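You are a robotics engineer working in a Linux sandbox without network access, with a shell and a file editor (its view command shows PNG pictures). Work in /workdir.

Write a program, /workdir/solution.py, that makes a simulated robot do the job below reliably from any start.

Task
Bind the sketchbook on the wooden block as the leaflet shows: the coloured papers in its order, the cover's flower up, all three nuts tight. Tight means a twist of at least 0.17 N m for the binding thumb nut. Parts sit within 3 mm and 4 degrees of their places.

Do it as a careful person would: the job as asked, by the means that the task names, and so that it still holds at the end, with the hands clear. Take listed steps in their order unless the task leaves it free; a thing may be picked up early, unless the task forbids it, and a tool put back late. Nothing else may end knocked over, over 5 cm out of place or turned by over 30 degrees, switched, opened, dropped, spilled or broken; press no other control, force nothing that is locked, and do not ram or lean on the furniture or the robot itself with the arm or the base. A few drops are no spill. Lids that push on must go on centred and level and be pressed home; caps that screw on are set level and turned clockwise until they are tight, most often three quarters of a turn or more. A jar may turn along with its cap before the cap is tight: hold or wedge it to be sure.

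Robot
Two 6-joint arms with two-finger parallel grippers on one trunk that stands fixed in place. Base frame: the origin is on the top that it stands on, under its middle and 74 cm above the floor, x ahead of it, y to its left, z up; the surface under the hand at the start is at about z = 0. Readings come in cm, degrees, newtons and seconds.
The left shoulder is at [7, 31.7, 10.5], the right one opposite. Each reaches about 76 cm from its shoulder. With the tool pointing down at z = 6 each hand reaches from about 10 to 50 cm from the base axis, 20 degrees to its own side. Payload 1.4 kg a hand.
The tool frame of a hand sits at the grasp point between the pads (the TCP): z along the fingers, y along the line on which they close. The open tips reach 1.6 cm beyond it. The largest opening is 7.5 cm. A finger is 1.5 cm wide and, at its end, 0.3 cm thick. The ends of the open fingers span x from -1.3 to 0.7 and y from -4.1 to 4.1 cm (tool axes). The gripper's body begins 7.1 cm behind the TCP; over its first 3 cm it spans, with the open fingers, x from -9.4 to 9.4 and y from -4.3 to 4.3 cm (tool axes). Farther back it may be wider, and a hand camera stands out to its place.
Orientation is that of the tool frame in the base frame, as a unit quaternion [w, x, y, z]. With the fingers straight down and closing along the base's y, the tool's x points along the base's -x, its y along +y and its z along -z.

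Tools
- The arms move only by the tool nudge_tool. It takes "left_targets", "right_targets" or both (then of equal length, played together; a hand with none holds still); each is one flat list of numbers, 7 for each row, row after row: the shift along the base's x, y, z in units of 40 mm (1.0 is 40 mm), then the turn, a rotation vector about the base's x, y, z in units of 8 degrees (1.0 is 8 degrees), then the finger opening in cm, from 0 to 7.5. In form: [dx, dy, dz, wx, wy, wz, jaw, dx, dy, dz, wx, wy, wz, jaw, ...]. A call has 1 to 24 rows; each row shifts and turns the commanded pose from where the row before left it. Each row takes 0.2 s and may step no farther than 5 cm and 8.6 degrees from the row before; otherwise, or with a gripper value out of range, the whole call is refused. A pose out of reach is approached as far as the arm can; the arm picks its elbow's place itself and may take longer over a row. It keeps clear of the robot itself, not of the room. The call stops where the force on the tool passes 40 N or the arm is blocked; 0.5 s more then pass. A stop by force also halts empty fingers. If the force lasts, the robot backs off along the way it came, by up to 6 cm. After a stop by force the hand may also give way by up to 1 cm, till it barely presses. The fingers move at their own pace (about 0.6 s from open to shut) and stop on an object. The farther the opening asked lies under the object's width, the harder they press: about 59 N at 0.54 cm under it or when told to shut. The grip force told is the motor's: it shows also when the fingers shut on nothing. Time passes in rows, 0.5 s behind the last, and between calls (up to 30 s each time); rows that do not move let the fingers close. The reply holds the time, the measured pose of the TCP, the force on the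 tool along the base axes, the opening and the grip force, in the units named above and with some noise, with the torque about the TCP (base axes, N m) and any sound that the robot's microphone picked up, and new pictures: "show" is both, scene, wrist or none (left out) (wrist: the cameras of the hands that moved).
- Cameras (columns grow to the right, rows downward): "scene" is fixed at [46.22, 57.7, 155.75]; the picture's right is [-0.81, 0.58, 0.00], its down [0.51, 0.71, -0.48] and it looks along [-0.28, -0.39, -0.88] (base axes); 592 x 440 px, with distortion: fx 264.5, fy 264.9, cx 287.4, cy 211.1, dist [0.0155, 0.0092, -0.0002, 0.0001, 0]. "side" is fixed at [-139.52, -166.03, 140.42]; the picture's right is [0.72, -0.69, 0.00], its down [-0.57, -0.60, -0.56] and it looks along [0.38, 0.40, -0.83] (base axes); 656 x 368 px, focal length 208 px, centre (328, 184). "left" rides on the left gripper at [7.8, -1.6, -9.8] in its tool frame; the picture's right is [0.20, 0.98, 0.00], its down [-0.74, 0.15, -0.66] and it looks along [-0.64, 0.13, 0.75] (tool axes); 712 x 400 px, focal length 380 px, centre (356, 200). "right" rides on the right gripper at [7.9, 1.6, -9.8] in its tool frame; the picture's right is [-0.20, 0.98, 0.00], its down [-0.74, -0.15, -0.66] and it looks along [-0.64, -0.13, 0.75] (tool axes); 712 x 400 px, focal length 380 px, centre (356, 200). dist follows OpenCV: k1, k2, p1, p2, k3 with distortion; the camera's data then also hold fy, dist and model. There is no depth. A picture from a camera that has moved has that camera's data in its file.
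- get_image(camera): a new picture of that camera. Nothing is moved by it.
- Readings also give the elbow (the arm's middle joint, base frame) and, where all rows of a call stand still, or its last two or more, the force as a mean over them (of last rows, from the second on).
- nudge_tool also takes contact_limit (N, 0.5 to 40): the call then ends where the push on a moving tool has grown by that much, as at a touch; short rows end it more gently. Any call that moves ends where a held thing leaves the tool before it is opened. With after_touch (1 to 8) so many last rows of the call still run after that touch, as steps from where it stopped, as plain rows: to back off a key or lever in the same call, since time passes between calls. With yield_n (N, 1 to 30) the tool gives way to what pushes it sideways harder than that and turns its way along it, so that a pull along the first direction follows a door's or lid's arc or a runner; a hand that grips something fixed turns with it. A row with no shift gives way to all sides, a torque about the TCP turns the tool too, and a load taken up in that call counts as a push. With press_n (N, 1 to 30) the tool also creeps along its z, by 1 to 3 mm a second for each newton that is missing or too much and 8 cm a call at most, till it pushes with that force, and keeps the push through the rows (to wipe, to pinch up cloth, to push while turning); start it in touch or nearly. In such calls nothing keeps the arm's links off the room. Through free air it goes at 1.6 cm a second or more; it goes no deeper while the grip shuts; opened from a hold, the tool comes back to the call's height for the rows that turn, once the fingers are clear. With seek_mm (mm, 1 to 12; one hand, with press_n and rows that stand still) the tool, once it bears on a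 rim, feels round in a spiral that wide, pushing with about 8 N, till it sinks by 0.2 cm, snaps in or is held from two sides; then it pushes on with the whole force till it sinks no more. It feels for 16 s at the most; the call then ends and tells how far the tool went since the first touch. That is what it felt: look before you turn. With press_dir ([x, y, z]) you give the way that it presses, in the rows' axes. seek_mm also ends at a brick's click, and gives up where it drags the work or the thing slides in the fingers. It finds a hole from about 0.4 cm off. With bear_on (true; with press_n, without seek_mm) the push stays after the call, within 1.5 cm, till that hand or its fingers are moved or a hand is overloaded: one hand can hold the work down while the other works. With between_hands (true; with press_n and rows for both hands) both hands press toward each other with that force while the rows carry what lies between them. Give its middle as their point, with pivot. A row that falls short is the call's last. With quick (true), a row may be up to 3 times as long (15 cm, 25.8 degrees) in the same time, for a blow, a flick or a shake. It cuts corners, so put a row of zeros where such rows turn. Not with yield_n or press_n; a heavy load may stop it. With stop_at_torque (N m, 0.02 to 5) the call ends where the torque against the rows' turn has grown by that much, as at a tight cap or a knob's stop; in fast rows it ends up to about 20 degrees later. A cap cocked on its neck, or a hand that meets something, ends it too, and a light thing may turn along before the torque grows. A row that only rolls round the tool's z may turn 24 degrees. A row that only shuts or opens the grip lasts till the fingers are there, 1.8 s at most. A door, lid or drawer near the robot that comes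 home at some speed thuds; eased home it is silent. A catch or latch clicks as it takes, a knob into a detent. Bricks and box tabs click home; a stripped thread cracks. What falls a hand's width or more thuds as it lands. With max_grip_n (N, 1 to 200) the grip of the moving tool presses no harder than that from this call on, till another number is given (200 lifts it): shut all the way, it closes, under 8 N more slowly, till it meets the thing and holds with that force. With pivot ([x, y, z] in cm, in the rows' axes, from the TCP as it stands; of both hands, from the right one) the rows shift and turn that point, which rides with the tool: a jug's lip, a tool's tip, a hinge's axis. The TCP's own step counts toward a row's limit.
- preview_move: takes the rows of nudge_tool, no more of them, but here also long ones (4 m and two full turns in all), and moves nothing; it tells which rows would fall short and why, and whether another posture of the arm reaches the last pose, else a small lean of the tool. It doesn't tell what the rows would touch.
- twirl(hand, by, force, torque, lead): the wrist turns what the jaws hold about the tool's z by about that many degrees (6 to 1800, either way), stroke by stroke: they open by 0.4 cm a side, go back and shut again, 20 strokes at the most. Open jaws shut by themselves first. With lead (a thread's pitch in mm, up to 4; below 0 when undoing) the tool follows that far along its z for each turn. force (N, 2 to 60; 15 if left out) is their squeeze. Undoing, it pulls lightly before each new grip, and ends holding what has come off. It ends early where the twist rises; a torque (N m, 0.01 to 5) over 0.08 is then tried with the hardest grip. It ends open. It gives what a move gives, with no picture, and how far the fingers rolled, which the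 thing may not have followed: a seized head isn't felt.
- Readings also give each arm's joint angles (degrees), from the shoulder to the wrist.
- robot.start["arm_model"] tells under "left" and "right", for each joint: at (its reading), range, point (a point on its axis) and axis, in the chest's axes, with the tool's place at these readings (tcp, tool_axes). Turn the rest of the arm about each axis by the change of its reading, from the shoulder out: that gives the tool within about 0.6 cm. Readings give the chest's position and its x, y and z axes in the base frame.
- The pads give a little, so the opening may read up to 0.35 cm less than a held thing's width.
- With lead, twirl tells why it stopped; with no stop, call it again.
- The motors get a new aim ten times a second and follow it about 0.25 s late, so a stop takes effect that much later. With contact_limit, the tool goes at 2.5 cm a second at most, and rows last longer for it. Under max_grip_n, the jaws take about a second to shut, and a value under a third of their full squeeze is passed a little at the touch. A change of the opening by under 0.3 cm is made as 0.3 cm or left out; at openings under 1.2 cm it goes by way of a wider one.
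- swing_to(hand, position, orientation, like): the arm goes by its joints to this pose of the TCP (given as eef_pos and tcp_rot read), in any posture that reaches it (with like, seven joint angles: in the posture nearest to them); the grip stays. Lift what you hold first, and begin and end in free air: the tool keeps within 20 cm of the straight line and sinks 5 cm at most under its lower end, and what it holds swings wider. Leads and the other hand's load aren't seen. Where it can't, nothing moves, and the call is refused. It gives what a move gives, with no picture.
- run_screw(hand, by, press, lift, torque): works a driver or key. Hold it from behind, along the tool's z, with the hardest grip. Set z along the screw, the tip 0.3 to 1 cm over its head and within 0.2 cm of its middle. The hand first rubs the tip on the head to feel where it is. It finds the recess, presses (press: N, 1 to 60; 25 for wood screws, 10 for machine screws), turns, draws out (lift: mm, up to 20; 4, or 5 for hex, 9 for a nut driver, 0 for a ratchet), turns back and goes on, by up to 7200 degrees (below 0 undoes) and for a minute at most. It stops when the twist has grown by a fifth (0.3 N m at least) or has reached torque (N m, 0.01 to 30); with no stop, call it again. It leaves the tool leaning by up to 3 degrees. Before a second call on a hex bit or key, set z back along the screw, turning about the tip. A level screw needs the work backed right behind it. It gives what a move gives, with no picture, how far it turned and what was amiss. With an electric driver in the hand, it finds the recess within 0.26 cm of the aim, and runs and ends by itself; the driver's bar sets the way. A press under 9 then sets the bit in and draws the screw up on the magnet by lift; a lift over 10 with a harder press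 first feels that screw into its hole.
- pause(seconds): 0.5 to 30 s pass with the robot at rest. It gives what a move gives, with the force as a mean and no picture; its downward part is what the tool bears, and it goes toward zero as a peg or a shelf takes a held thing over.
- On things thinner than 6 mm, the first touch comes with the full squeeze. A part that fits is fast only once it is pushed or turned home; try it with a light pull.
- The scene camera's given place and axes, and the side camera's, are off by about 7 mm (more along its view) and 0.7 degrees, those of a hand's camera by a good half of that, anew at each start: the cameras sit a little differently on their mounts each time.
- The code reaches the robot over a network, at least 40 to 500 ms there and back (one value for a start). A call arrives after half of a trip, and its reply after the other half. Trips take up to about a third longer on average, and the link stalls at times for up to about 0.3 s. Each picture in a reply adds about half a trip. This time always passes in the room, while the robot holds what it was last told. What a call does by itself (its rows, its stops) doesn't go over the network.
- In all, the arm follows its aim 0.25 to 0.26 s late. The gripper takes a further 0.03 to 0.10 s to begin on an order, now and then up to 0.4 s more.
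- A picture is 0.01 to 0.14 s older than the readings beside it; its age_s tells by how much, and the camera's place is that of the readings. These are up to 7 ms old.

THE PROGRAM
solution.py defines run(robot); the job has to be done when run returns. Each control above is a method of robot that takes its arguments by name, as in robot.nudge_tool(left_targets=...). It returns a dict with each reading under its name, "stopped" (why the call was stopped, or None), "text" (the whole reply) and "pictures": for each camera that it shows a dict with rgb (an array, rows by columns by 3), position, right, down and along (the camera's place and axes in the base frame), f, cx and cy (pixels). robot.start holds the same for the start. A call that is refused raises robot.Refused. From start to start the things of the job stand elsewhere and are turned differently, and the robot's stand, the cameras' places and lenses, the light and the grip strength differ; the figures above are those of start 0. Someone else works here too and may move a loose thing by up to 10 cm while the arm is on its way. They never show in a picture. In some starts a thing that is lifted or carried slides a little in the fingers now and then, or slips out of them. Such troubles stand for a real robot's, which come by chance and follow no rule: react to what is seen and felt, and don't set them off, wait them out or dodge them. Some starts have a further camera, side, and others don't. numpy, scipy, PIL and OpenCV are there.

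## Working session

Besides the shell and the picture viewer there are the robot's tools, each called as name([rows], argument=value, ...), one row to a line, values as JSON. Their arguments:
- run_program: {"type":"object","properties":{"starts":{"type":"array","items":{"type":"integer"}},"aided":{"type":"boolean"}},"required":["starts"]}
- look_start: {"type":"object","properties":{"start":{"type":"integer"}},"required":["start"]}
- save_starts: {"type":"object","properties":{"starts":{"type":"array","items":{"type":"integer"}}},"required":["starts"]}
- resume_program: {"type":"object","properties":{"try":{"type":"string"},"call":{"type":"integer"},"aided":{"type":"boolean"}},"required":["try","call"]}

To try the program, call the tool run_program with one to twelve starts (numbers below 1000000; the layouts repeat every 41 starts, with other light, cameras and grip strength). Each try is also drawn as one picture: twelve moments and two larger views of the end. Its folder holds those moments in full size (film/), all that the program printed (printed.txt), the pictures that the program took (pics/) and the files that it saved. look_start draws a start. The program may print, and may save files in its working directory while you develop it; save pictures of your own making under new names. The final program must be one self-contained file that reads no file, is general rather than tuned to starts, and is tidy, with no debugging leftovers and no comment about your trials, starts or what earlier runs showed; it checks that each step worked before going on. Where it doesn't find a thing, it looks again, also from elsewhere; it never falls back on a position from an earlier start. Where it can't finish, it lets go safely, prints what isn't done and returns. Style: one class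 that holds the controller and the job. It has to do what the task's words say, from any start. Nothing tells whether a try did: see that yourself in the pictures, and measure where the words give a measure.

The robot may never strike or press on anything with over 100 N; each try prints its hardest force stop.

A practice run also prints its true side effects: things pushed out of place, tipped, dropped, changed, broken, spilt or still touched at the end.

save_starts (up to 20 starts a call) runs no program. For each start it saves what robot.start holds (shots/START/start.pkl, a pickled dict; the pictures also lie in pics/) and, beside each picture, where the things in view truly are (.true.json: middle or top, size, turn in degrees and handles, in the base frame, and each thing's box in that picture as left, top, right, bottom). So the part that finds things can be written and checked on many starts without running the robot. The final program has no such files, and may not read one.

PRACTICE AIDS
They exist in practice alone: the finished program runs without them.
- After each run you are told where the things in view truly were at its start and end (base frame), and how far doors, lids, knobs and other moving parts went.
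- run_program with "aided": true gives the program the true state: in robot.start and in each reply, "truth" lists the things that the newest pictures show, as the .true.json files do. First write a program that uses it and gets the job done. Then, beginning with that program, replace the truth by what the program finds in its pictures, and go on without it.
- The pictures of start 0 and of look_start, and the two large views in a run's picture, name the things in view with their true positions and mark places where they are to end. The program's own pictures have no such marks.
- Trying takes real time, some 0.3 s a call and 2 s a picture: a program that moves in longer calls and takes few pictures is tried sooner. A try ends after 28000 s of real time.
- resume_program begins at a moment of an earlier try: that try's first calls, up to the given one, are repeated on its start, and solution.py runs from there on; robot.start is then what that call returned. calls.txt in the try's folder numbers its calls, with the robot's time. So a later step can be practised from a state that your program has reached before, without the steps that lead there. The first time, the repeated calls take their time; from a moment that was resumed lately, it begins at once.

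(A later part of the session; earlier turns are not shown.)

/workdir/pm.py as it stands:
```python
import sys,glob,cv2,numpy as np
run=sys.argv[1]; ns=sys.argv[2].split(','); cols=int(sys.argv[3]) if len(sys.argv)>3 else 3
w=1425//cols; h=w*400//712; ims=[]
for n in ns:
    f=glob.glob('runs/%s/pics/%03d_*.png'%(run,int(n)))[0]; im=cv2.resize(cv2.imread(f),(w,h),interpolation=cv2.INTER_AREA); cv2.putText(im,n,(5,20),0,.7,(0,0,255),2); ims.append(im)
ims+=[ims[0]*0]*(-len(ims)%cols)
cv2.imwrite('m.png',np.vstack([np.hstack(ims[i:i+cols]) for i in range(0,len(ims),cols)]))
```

View /workdir/m.png

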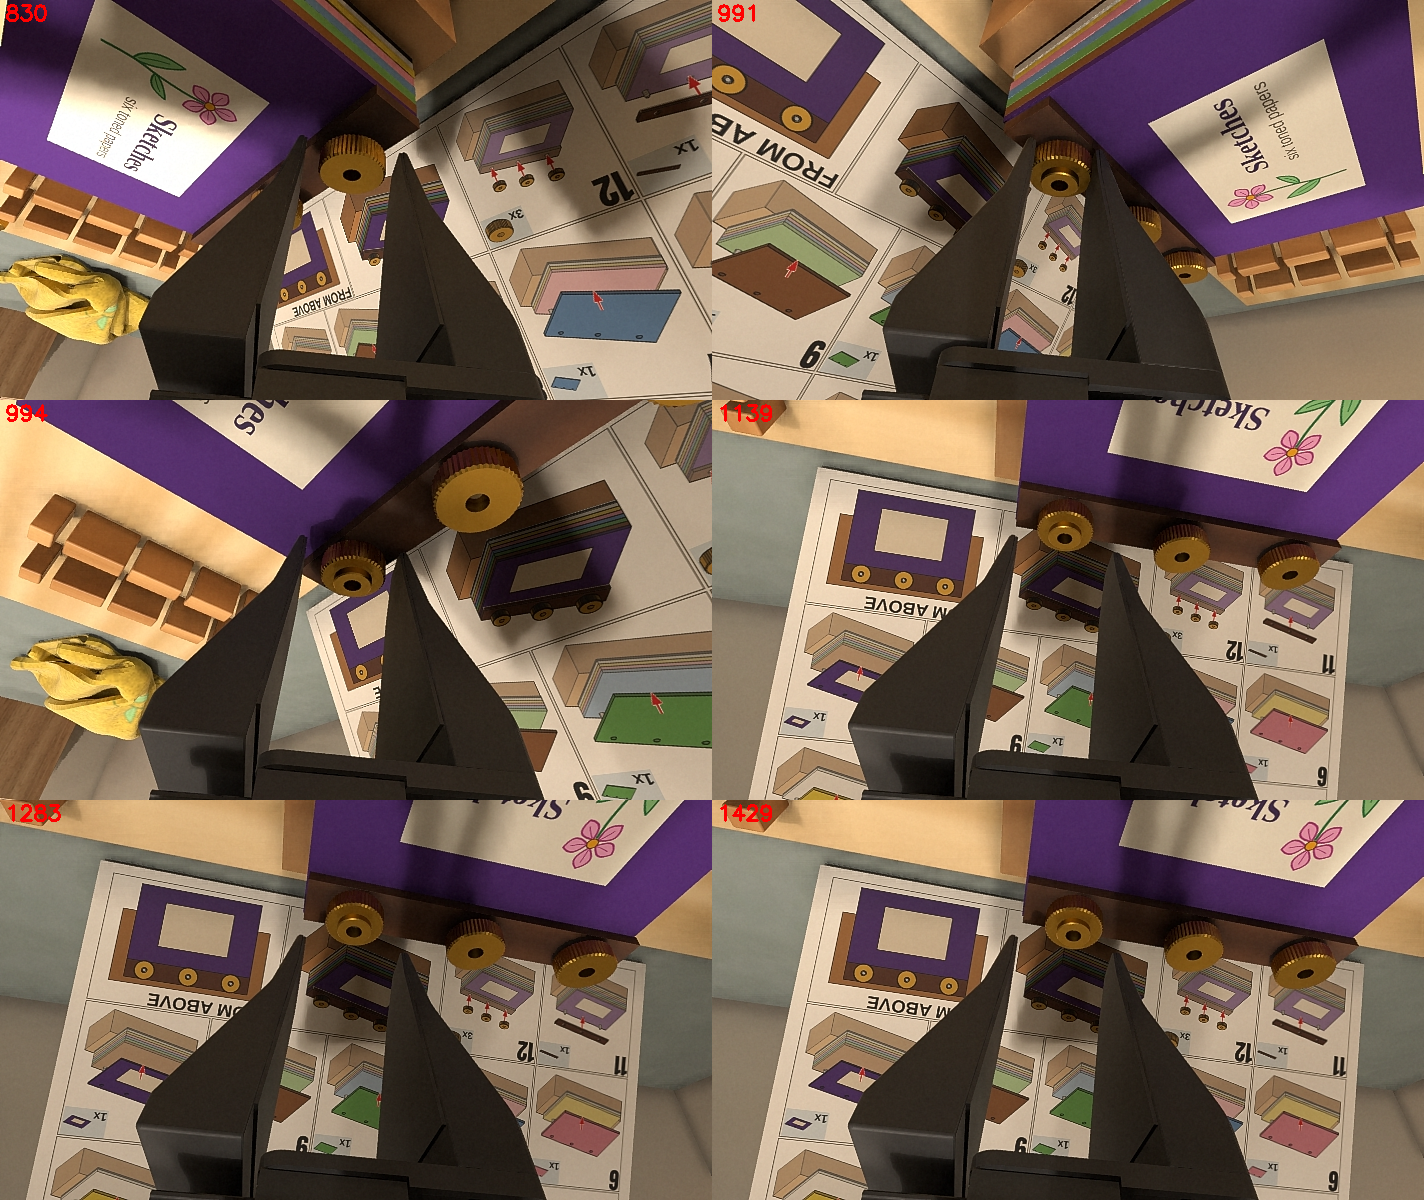

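View /workdir/runs/035_start149/film.png

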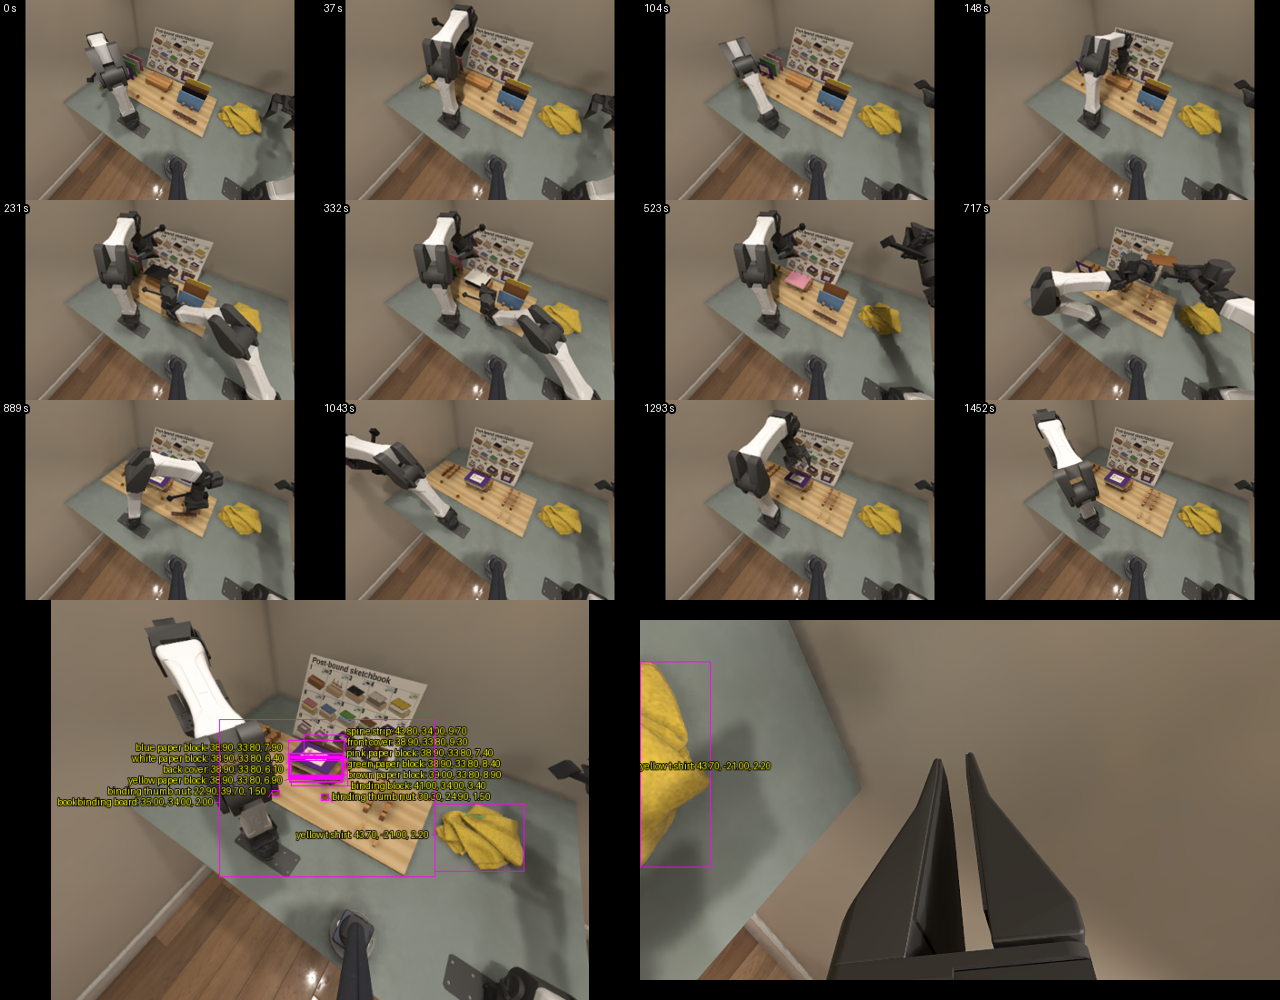

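View /workdir/runs/035_start147/film.png

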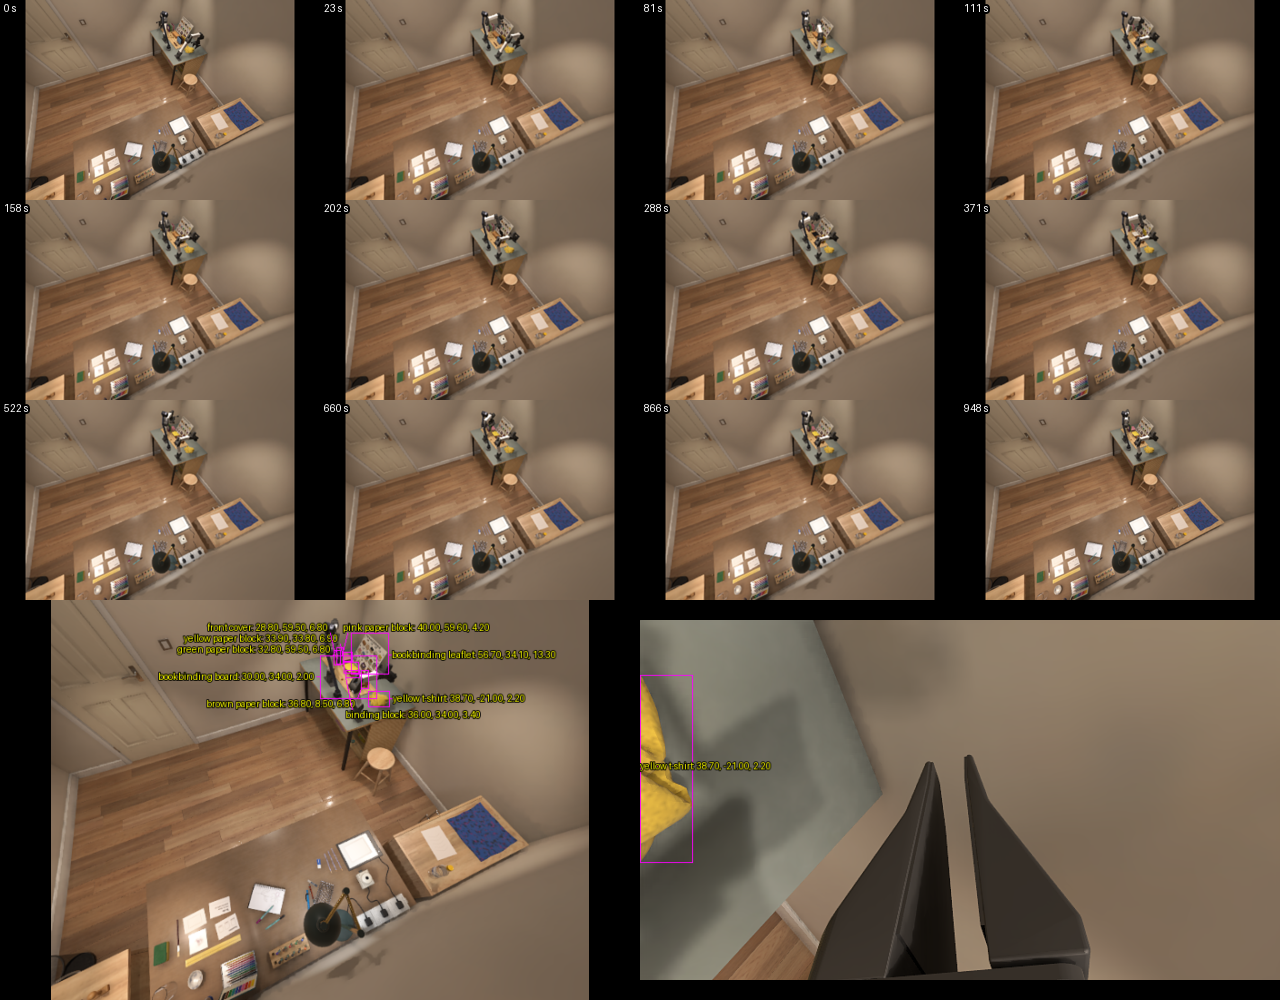

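```bash
cd /workdir && ls runs/035_start149/pics | grep png | sed 's/_left.png//' | tail -125 | tr '\n' ' '; echo; ls runs/035_start147/pics | grep png | sed 's/_left.png//' | tail -75 | tr '\n' ' '
```

```text
578 581 594_right.png 605 608 610 611 613 615 617 619 625 628 633 635 647 650 652 657 659 668 670 672 673 675 677 679 684 689 691 703 705 707 709 712 715 717 720 722 725 727 729 731 734 737 740 743 745 748 751 753 755 757 760 762 764 766 770 772 774 776 778 781 784 786 788 790 793 796 798 800 803 805 807 809 812 815 817 819 821 825 827 829 831 834 836 838 840 842 845 848 850 852 854 858 860 862 864 867 869 871 873 875 878 881 883 885 887 891 893 895 897 900 902 904 906 909 912 914 916 918 921 924 926 928 
309 311 313 315 321 325 334_right.png 347 350 352 354 356 357 359 361 363 365 371 374 383 385 388 392 397 399 401 405 409 412 415 417 423 425 427 430 435 438 441 444 451 453 456 458 463 465 467 470 477 479 482 484 488 491 493 495 500 502 506 508 512 515 517 520 525 527 529 532 537 539 541 544 550 554 557 560 
```

```bash
cd /workdir && python3 pm.py 035_start149 689,691,703,705,707,709,712,715,717,720,722,725 3; cp m.png m1.png; python3 pm.py 035_start147 399,401,405,409,412,415,417,423,425,427,430,435 3
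```

```text
(no output)
```

View /workdir/m1.png

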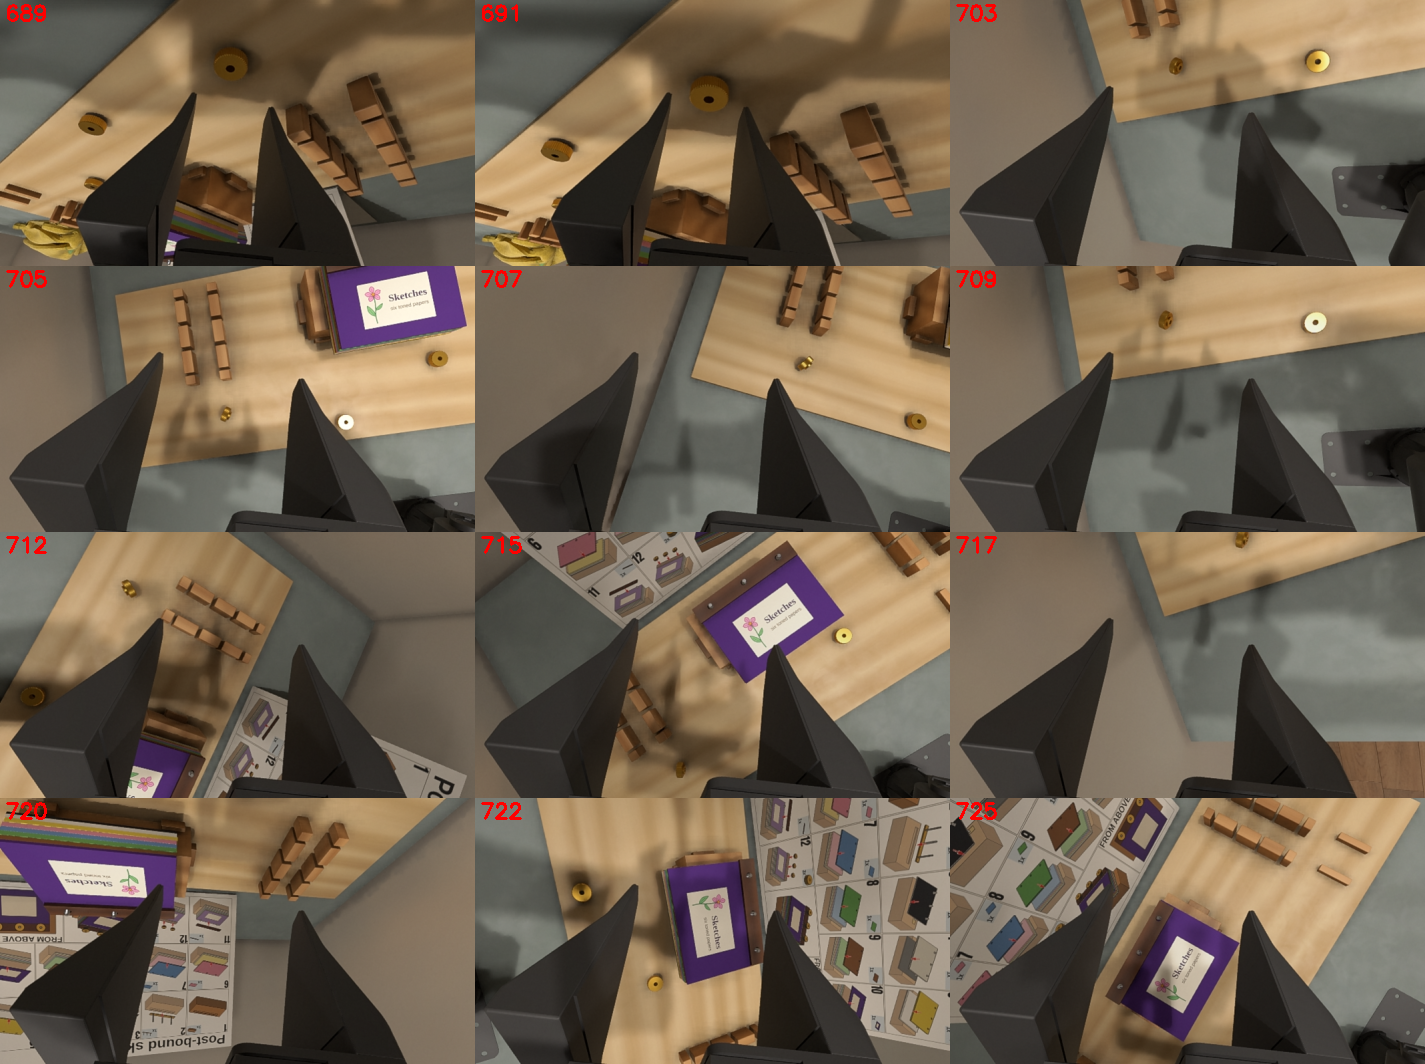

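View /workdir/m.png

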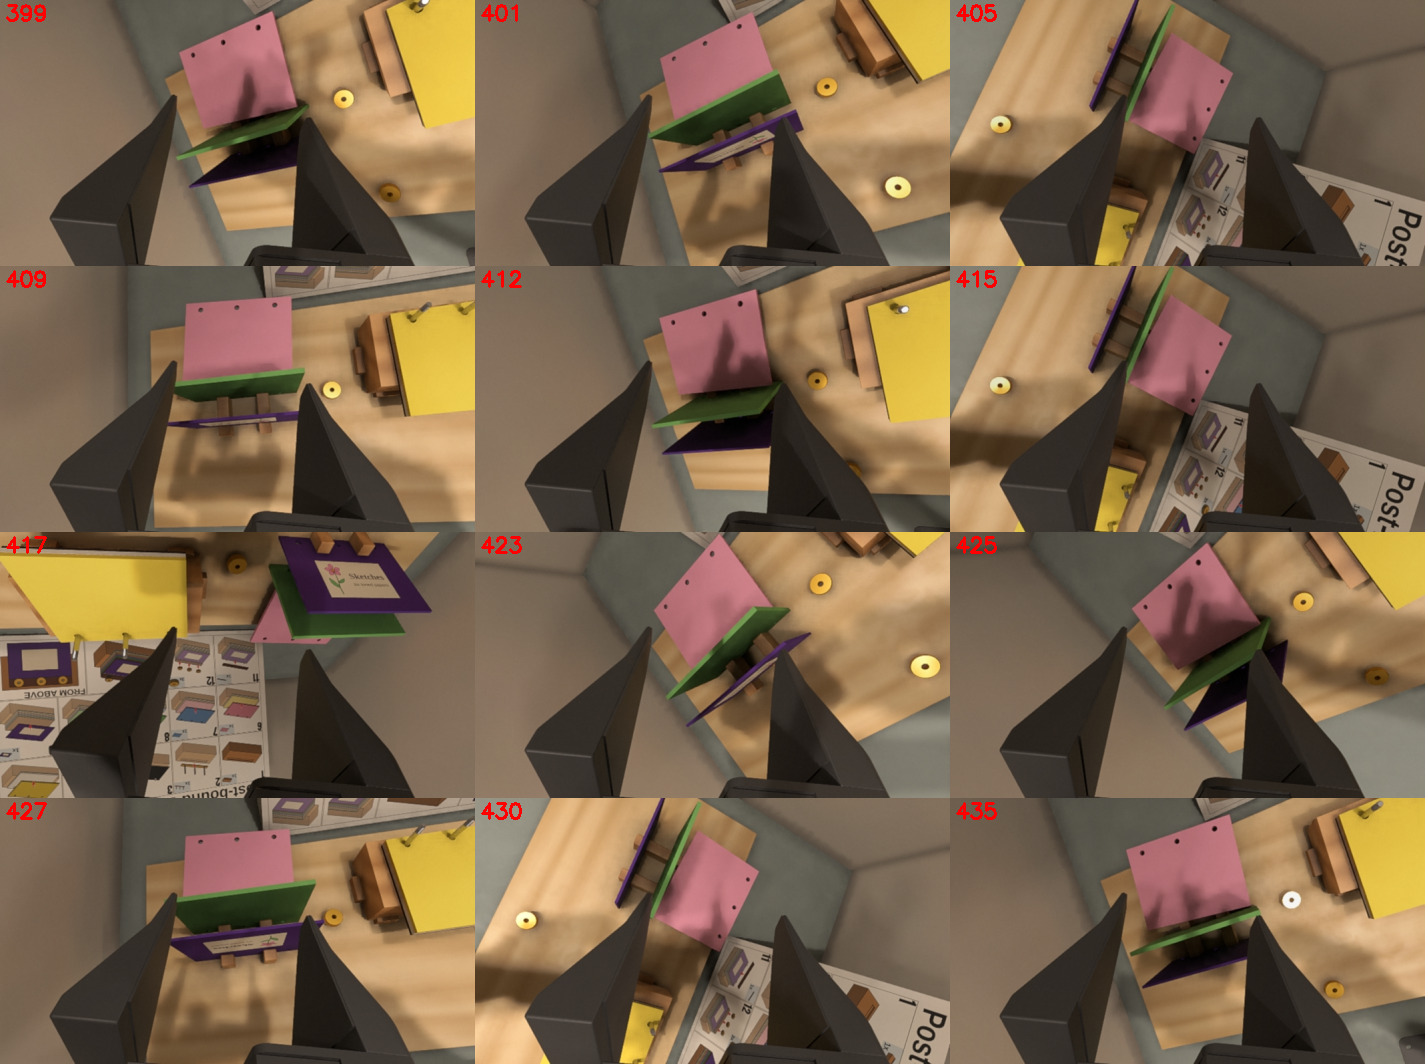

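```bash
cd /workdir && sed -n 440,560p src/e_job.py
```

```text
            self.let_go(LEFT, opening)
        self.jaws(LEFT, opening)
        raise self.give_up(name)

    def give_up(self, name):
        self.back_off(LEFT, APPROACH)
        self.forget(name)
        self.misses[name] += 1
        return self.Failed("the left hand did not get the " + name)

    def resight(self, name, doubt, least):
        fit = self.sight([self.look(LEFT)], name, doubt)
        if fit.share < least:
            self.forget(name)
            raise self.Failed("the %s is not where it was" % name)
        self.poses[name] = fit.pose
        return fit.pose

    def pinch_racked(self, name):
        """Brings the open fingers round the corner of a sheet in its slot; gives their opening."""
        above = self.poses[name] @ SHEET_GRASP[LEFT] @ shift(0, 0, -APPROACH)
        leaning = about(above[:3, 3], np.arange(13)[:, None] * [0, 0, 0, 0, -DEG, 0]) @ above
        self.jaws(LEFT, SHEET_OPENING)
        self.travel(LEFT, leaning[np.argmax(np.minimum(joint_room(self.solve(LEFT, leaning)), 10))])
        pose = self.resight(name, spread((0.02, 0.05, 0.15), (0.3, 1.5, 0.1)), 0.6)
        self.line(LEFT, pose @ SHEET_GRASP[LEFT], pace=1)
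        return SHEET_OPENING

    def pinch_fallen(self, name):
        """Brings the open fingers round the edge of a fallen sheet, scooping it up if need be; gives their opening."""
        choice = self.choose_pinch(name)
        if choice is None:
            self.drag_sheet(name)
            self.find(name)
            choice = self.choose_pinch(name)
        if choice is None:
            self.forget(name)
            raise self.Failed("there is no way to grasp the " + name)
        opening, grasp, entry, rise = choice
        self.jaws(LEFT, opening)
        self.travel(LEFT, self.poses[name] @ entry @ shift(0, 0, -APPROACH))
        for back in (3.3, 0):
            pose = self.resight(name, spread(0.15, 0.7), 0.65)
            if not self.line(LEFT, pose @ entry @ shift(0, 0, -back), pace=1, within=0.08, contact_limit=10):
                raise self.give_up(name)
        if not np.allclose(entry, grasp):
            self.poses[name] = pose @ rise
            if not self.line(LEFT, pose @ rise @ grasp, pace=0.4, corrections=0, contact_limit=12):
                raise self.give_up(name)
        return opening

    def drag_sheet(self, name):
        """Slides a sheet that lies flat on the board until it overhangs the board's near edge."""
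        x, y, z = self.poses[name][:3, 3]
        way = np.array([-19.6 - x, np.clip(y, 20, 28) - y, 0, 0, 0, 0])
        tools = [shift(x, y, z + thickness(name) / 2) @ pinch(0, lean, yaw)
                 for lean in (0, 15) for yaw in range(0, 360, 20)]
        options = [(5 * tool[2, 2], tool, tool) for tool in tools]
        tool = self.roomiest(options, 2, lambda start: [motion(way) @ start], [name])
        if tool is not None and BOARD_TOP < z < 2.2 and x < -6 and y > -15:
            self.jaws(LEFT, 2)
            self.travel(LEFT, shift(0, 0, 3) @ tool)
            self.line(LEFT, shift(0, 0, 0.4) @ tool, pace=0.6)
            self.play(LEFT, [np.zeros(6)] * 6, press_n=4, press_dir=[0, 0, -1])
            self.step(LEFT, way, pace=0.6, press_n=4, press_dir=[0, 0, -1])
            self.lift(LEFT, 4)
            self.poses[name] = motion(way) @ self.poses[name]
        self.forget(name)

    def choose_pinch(self, name):
        """For a fallen sheet: a jaw opening, a grasp, the way into it and how the sheet rises meanwhile."""
        pose, thick = self.poses[name], thickness(name)
        for opening, pitches in ((2.2, (0,)), (1.4, (0,)), (SHEET_OPENING, (12, 21, 28, 35))):
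            options, balls = [], hand_balls(LEFT, opening)
            for (cost, grasp, depth), pitch in product(EDGE_PINCHES, pitches):
                if pitch or depth > -0.5:
                    entry, rise = scoop(pose, grasp, depth, pitch, (opening - thick) / 2 - 0.25)
                    if (distances(self.shapes[name], carry(entry, balls[:, :3])) - balls[:, 3]).min() > 0:
                        options.append((cost + pitch / 20 + self.vary(name), pose @ entry,
                                        (opening, grasp, entry, rise)))
            choice = self.roomiest(options, opening, lambda choice: [pose @ choice[3] @ choice[1]], [name], shut=thick)
            if choice:
                return choice
        return None

    def way_up(self, sheet):
        """The left TCP's poses that lift a sheet above the rack, leaning it no more than the arm needs."""
        way, leans, foot = [self.tool(LEFT)], np.arange(41), np.r_[sheet[:2, 3], BOARD_TOP]
        for up in range(2, 17, 2):
            tools = shift(0, 0, up) @ about(foot, leans[:, None] * [0, 0, 0, 0, -DEG, 0]) @ way[0]
            joints = self.solve(LEFT, tools)
            room = joint_room(joints)
            best = np.argmin(leans + 3 * np.maximum(13 - room, 0) + 99 * (leans > 3 * up - 4))
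            if room[best] > 1 and self.room_among([], LEFT, joints[[best]], 0, None, self.joints(RIGHT), True) > 1:
                way.append(tools[best])
                leans = leans[best:]
        return way

    def meeting(self, name, giver, hold, grasp, places=MEETINGS):
        """A place at which the other hand can see a held sheet and take it by the grasp, and its pose for seeing it."""
        taker = OTHER[giver]
        ours, theirs = hand_balls(giver, SHEET_OPENING), hand_balls(taker, SHEET_OPENING)
        if (cdist(carry(hold, ours[:, :3]), carry(grasp, theirs[:, :3])) - ours[:, 3:] - theirs[:, 3]).min() < 0.8:
            return None
        giving = self.solve(giver, places[:, None] @ np.array([hold, off_sheet(hold)]))
        within_reach = joint_room(giving).min(1) > 8
        places, giving = places[within_reach], giving[within_reach]
        for side in (1, -1) if len(places) else ():
            view = grasp @ shift(1.1, 10 * side, -1.5) @ turn(y=23)
            taking = self.solve(taker, places[:, None] @ np.array([grasp, grasp @ shift(0, 0, -5), view]))
            joints = np.concatenate([giving, taking], 1)
            room = np.where(supple(joints), joint_room(joints), 0).min(1)
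            for k in np.argsort(-room)[:min(20, (room > 8).sum())]:
                sheet = placed(places[k], self.shapes[name])
                if (self.clearance(taker, taking[k], SHEET_OPENING, None, [name], sheet, giving[k, 0]).min() > 0.8
                        and self.clearance(giver, giving[k], SHEET_OPENING, None, [name], (), taking[k, 0]).min() > 0.8
                        and self.clearance(giver, giving[k, :1], 0, (name, inverse(hold)), facing=PARKED[taker]) > 2):
                    return places[k], grasp, view
        return None

    def plan_pass(self, name, giver):
```

```bash
cd /workdir && cat src/b_vision.py
```

```text
def supple(joints):
    """Which postures are far from those in which two of the joints line up."""
    in_plane = np.nan_to_num(joints) * [0, 1, 1, 1, 1, 1]
    return (link_frames(in_plane)[..., 4, 0, 3] > 9) & (np.abs(in_plane[..., 4]) < 60)


# Shapes are lists of primitives: (kind, pose, size).

def box(centre, size):
    return "box", shift(*centre), np.array(size) / 2


def rod(centre, radius, height):
    return "rod", shift(*centre), np.array([radius, radius, height / 2])


def ring(centre, radius):
    return "ring", shift(*centre), np.array([radius, radius, 0])


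def stroke(start, end):
    return "stroke", shift(*start), np.array(end) - start


def placed(pose, shape):
    return [(kind, pose @ own, size) for kind, own, size in shape]


def outline(shape, eye, step):
    """Points on the edges that face the eye, and the edges' directions there."""
    points, directions = [], []
    for kind, pose, size in shape:
        local = (eye - pose[:3, 3]) @ pose[:3, :3]
        lines, circles = [], []
        if kind == "stroke":
            lines.append((size / 2, size / 2))
        elif kind == "box":
            for axis in np.flatnonzero(size > 0.3):
                for a, b in ((1, 1), (1, -1), (-1, 1), (-1, -1)):
                    side = np.roll([0, a, b], axis)
                    if (side * local > size).any():
                        lines.append((side * size, np.eye(3)[axis] * size))
        else:
            circles.append((size[2], 0, np.pi))
        if kind == "rod":
            facing = np.arctan2(local[1], local[0])
            half = np.arccos(min(1, size[0] / (norm(local[:2]) + 1e-9)))
            if half > 0:
                circles.append((-size[2], facing, half))
                lines += [(size * [np.cos(a), np.sin(a), 0], size * [0, 0, 1])
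                          for a in (facing - half, facing + half)]
        for middle, half in lines:
            count = int(np.clip(2 * norm(half) / step, 1, 60 / step))
            t = (np.arange(count)[:, None] + 0.5) / count * 2 - 1
            points.append(carry(pose, middle + t * half))
            directions.append(np.tile(pose[:3, :3] @ half / norm(half), (count, 1)))
        for height, middle, half in circles:
            count = int(max(2 * half * size[0] / step, 4 * half, 1))
            a = middle + ((np.arange(count) + 0.5) / count * 2 - 1) * half
            points.append(carry(pose, np.c_[size[0] * np.cos(a), size[0] * np.sin(a), height + 0 * a]))
            directions.append(np.c_[-np.sin(a), np.cos(a), 0 * a] @ pose[:3, :3].T)
    return np.vstack(points), np.vstack(directions)


def solids(shape):
    """The boxes and rods of a shape as stacks of inverse poses and half sizes."""
    kept = [(inverse(pose), size) for kind, pose, size in shape if kind in ("box", "rod")]
    return np.array([k[0] for k in kept]).reshape(-1, 4, 4), np.array([k[1] for k in kept]).reshape(-1, 1, 3)


def hidden(shape, eye, points):
    """Which points lie behind the shape's boxes and rods."""
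    slim = [(kind, pose, size * [0.7, 0.7, 1] if kind == "rod" else size) for kind, pose, size in shape]
    into, half = solids(slim)
    start = carry(into, eye[None])
    ray = carry(into, points) - start + 1e-9
    half = half - np.minimum(0.1, 0.25 * half)
    near, far = (-half - start) / ray, (half - start) / ray
    enter, leave = np.minimum(near, far).max(-1), np.maximum(near, far).min(-1)
    return ((enter < leave) & (enter < 1) & (leave > 0)).any(0)


def distances(shape, points):
    """Signed distance of each point from the nearest of the shape's boxes and rods."""
    into, half = solids(shape)
    over = np.abs(carry(into, points)) - half
    return (norm(np.maximum(over, 0), axis=-1) + np.minimum(over.max(-1), 0)).min(0, initial=99)


# Fitting shapes to the edges in pictures. A view holds a picture and its camera's pose.

INDEPENDENT_EDGES = 40  # neighbouring edge points share their errors, so a fit counts as this many at most


def pixels(view, local):
    return local[..., :2] / np.maximum(local[..., 2:], 0.5) * view.focal + view.centre


def project(view, points):
    return pixels(view, carry(inverse(view.camera), points))


def lookup(image, spots):
    flat = spots.reshape(-1, spots.shape[-2], 2).astype(np.float32)
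    values = cv2.remap(image, flat, None, cv2.INTER_LINEAR, borderMode=cv2.BORDER_REPLICATE)
    return values.reshape(spots.shape[:-1] + image.shape[2:])


def in_sight(view, points):
    """Which points are in the picture and not behind a hand."""
    spots = np.round(project(view, points)).astype(int)
    height, width = view.free.shape
    return view.free[spots[..., 1].clip(0, height - 1), spots[..., 0].clip(0, width - 1)] > 0


def slant(view, pose):
    """The angle between a pose's z axis and the line from it to the camera."""
    eye = carry(inverse(pose), view.camera[:3, 3])
    return np.arccos(eye[2] / norm(eye)) / DEG


def seen_edges(view, shape, pose, others, step, framed=True):
    eye = view.camera[:3, 3]
    points, directions = outline(shape, carry(inverse(pose), eye), step)
    world = carry(pose, points)
    keep = in_sight(view, world) if framed else np.ones(len(points), bool)
    keep[keep] = ~hidden(placed(pose, shape) + others, eye, world[keep])
    return points[keep], directions[keep]


def edge_geometry(view, pose, points, directions, pivot):
    """Pixels and normals of model edges, and how they shift with a small motion about the pivot."""
    into = inverse(view.camera) @ pose
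    local = carry(into, points)
    spots = pixels(view, local)
    along = pixels(view, local + 0.01 * directions @ into[:3, :3].T) - spots
    normals = along[:, ::-1] * [-1, 1] / (norm(along, axis=1)[:, None] + 1e-12)
    depth = np.maximum(local[:, 2:], 0.5)
    slope = np.c_[normals, -(normals * local[:, :2] / depth).sum(1)] * view.focal / depth @ into[:3, :3]
    return spots, normals, np.c_[slope, np.cross(points - pivot, slope)]


def nearby_edges(view, spots, normals, reach):
    """Offsets and weights of the three strongest edges along each normal."""
    across, along = np.arange(-reach - 2, reach + 2.1, 0.5), np.arange(-2, 2.1, 1)
    grid = (spots[:, None, None] + along[:, None, None] * (normals[:, ::-1] * [1, -1])[:, None, None]
            + across[:, None] * normals[:, None, None])
    profile = lookup(view.image, grid).mean(1)
    rise = profile[:, 3:] - profile[:, :-3]
    slope = norm(rise, axis=2)
    contrast = norm(rise / (profile[:, 3:] + profile[:, :-3] + 50) * 2, axis=2)[:, 1:-1]
    before, here, after = slope[:, :-2], slope[:, 1:-1], slope[:, 2:]
    peaks = np.where((here >= before) & (here > after), contrast, 0)
    offsets = across[1:-4] + 0.75 + 0.25 * (before - after) / np.minimum(before - 2 * here + after, -1e-6)
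    best = np.argsort(-peaks, 1)[:, :3]
    weights = np.clip((np.take_along_axis(peaks, best, 1) - 0.03) / 0.1, 0, 1)
    return np.take_along_axis(offsets, best, 1), weights


def edge_distances(view, known=np.nan):
    """For eight directions, each pixel's distance from an edge that runs that way and is not a known one."""
    if view.distances is None:
        smooth = cv2.GaussianBlur(view.image, (0, 0), 0.8)
        dx, dy = cv2.Sobel(smooth, -1, 1, 0) / 8, cv2.Sobel(smooth, -1, 0, 1) / 8
        grain = np.percentile(np.hypot(dx, dy).max(2), 25)
        dx, dy = (slope / np.maximum(smooth + 25, 130 * grain) for slope in (dx, dy))
        angle = np.arctan2(2 * (dx * dy).sum(2), (dx * dx - dy * dy).sum(2)) / 2 + np.pi / 2
        edges = cv2.Canny((dx * 2000).astype(np.int16), (dy * 2000).astype(np.int16), 35, 60, L2gradient=True)
        edges = (edges > 0) & (view.free > 0) & ~(np.abs(np.sin(angle - known)) < 0.25)
        view.distances = np.array([
            cv2.distanceTransform(np.uint8(~(edges & (np.abs(np.sin(angle - k * np.pi / 8)) < 0.3))), cv2.DIST_L2, 3)
            for k in range(8)]).clip(0, 60).astype(np.uint8)
    return view.distances


def unexplained(view, shape):
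    """A copy of the view whose edges leave out those of the shape."""
    spots, normals, _ = edge_geometry(view, np.eye(4), *seen_edges(view, shape, np.eye(4), [], 0.25), 0)
    known = np.full(view.free.shape, np.nan, np.float32)
    for (column, row), (x, y) in zip(np.round(spots), normals):
        cv2.circle(known, (int(column), int(row)), 3, float(np.arctan2(x, -y)), -1)
    copy = SimpleNamespace(**{**vars(view), "distances": None})
    edge_distances(copy, known)
    return copy


def edge_cells(view, poses, points, directions):
    """For each pose, the direction, row and column of the model's edge points in the picture."""
    into = (inverse(view.camera) @ poses).astype(np.float32)
    spots = pixels(view, carry(into, points.astype(np.float32)))
    along = pixels(view, carry(into, (points + 0.1 * directions).astype(np.float32))) - spots
    return (np.round(np.arctan2(along[..., 1], along[..., 0]) * 8 / np.pi).astype(int) % 8,
            np.round(spots[..., 1]).clip(0, view.free.shape[0] - 1).astype(int),
            np.round(spots[..., 0]).clip(0, view.free.shape[1] - 1).astype(int))


def edge_score(view, poses, points, directions, width):
    """For each pose, how well the model's points fall on edges that run their way."""
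    way, row, column = edge_cells(view, poses, points, directions)
    near = np.maximum(0, 1 - edge_distances(view)[way, row, column] / width)
    return ((near - 0.3) * (view.free[row, column] > 0)).sum(-1)


def about(pivot, x):
    return shift(*pivot) @ motion(x) @ shift(*-pivot)


def search_pose(views, shape, pose, covariance, others, pivot, step, count):
    """The best of many poses drawn round the expected one, narrowed down in rounds."""
    random = np.random.default_rng(0)
    models, slopes = [], []
    for view in views:
        points, directions = seen_edges(view, shape, pose, others, step, framed=False)
        spots, _, slope = edge_geometry(view, pose, points, directions, pivot)
        leeway = 2 * np.sqrt(((slope @ covariance) * slope).sum(1))[:, None]
        near = np.flatnonzero((np.abs(spots - view.centre) < view.centre + np.minimum(leeway, 120)).all(1))
        near = random.permutation(near)[:300]
        models.append((view, points[near], directions[near]))
        slopes.append(slope[near])
    slopes = np.vstack(slopes)
    if len(slopes) < 8:
        return pose
    tries = random.multivariate_normal(np.zeros(6), covariance, count)
    for width in (16, 11, 8, 6, 4):
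        score = np.concatenate([sum(edge_score(view, pose @ about(pivot, part), points, directions, width)
                                    for view, points, directions in models)
                                for part in np.array_split(tries, len(tries) // 1000 + 1)])
        best = tries[np.argsort(-score)[:count // 200 + 8]]
        jitter = inverse(inverse(covariance) + slopes.T @ slopes / len(slopes) / (0.17 * width) ** 2)
        tries = np.repeat(best, 40, 0) + random.multivariate_normal(np.zeros(6), jitter, 40 * len(best))
        tries[::40] = best
    return pose @ about(pivot, best[0])


def search_anywhere(views, shape, poses):
    """Narrows poses from all over down to the few, well apart, whose edges stand out most in the views."""
    random = np.random.default_rng(0)
    points, directions = outline(shape, np.array([0, 0, 40.0]), 3.5)
    rounds = (22, 1500, 1), (16, 600, 0.7), (11, 300, 0.45), (8, 150, 0.3), (5, 150, 0.15), (4, 999, 0)
    for width, keep, jitter in rounds:
        score = np.zeros(len(poses))
        for view in views:
            near = np.maximum(0, 1 - edge_distances(view) / np.float32(width))
            worth = np.array([(plane - cv2.blur(plane, (61, 61)) - 0.1) * view.free for plane in near])
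            score += np.concatenate([worth[edge_cells(view, part, points, directions)].sum(-1)
                                     for part in np.array_split(poses, len(poses) // 2000 + 1)])
        poses = poses[np.argsort(-score)]
        _, firsts = np.unique(np.round(gap(np.eye(4), poses[:20 * keep]) / spread(jitter + 0.1, 9 * jitter + 1)),
                              return_index=True, axis=0)
        poses = poses[np.sort(firsts)[:keep]]
        if jitter:
            steps = random.normal(0, spread(jitter, 7 * jitter), (keep, 40, 6)) * (np.arange(40) > 0)[:, None]
            poses = (poses[:, None] @ motion(steps)).reshape(-1, 4, 4)
    return apart(poses, 6)


def apart(poses, count):
    """The first few of these poses that are at different places."""
    kept = []
    for pose in poses:
        if len(kept) < count and all(norm(pose[:3, 3] - other[:3, 3]) > 1.5 for other in kept):
            kept.append(pose)
    return kept


def fit_pose(views, shape, expected, doubt, others=(), pivot=(0, 0, 0), step=0.4, tries=0,
             reaches=(6, 4, 3, 2)):
    """Fits a shape's pose to the edges in the views.

    doubt is the spread or covariance of the expected pose, in the shape's axes and about the pivot.
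    Gives the pose, its information matrix, and the number and share of edge points that matched.
    """
    covariance = np.diag(doubt ** 2) if doubt.ndim == 1 else doubt
    pivot, others, prior = np.array(pivot, float), list(others), inverse(covariance)
    pose = search_pose(views, shape, expected, covariance, others, pivot, step, tries) if tries else expected
    for reach in reaches:
        matches = []
        for view in views:
            points, directions = seen_edges(view, shape, pose, others, step)
            if len(points):
                spots, normals, _ = edge_geometry(view, pose, points, directions, pivot)
                offsets, weights = nearby_edges(view, spots, normals, reach)
                matches.append((view, points, directions, spots, normals, offsets, weights))
        if not matches:
            return SimpleNamespace(pose=pose, information=np.zeros((6, 6)), matched=0, share=0)
        for round_ in range(6):
            scale = max(0.5, reach / (1.5 + 0.7 * round_))
            information, pull, trust = np.zeros((6, 6)), np.zeros(6), []
            for view, points, directions, spots, normals, offsets, weights in matches:
                now, _, slope = edge_geometry(view, pose, points, directions, pivot)
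                misses = offsets - ((now - spots) * normals).sum(1)[:, None]
                votes = weights * np.exp(-0.5 * (misses / scale) ** 2)
                votes /= votes.sum(1)[:, None] + 0.1
                information += slope.T @ (slope * votes.sum(1)[:, None]) / scale ** 2
                pull += slope.T @ (votes * misses).sum(1) / scale ** 2
                trust.append(votes.sum(1))
            moved = gap(np.eye(4), shift(*-pivot) @ inverse(expected) @ pose @ shift(*pivot))
            worth = 1 / (1 + sum(part.sum() for part in trust) / INDEPENDENT_EDGES)
            pose = pose @ about(pivot, np.linalg.solve(worth * information + prior, worth * pull - prior @ moved))
    good = np.concatenate(trust) > 0.5
    return SimpleNamespace(pose=pose, information=information, matched=good.sum(), share=good.mean())
```

```bash
cd /workdir && python3 - <<'E'
import cv2,numpy as np
def crop(run,n,cx,cy,r=45,s=4):
    im=cv2.imread('runs/%s/pics/%d_left.png'%(run,n)); im=cv2.copyMakeBorder(im,r,r,r,r,0)
    c=cv2.resize(im[cy:cy+2*r,cx:cx+2*r],(356,356),interpolation=cv2.INTER_CUBIC); c=(255*(c/255.)**.7).astype(np.uint8); cv2.putText(c,str(n),(5,20),0,.6,(0,0,255),2); return c
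a=[crop('035_start146',991,348,165),crop('035_start146',994,352,168),crop('035_start146',1139,352,122),crop('035_start146',830,352,162)]
b=[crop('035_start149',703,339,98,22),crop('035_start149',705,339,220,22),crop('035_start149',707,495,145,22),crop('035_start149',712,192,84,22)]
cv2.imwrite('m1.png',np.vstack([np.hstack(a),np.hstack(b)]))
E
python3 pm.py 035_start146 934,937,949,951,967,970 3
```

```text
(no output)
```

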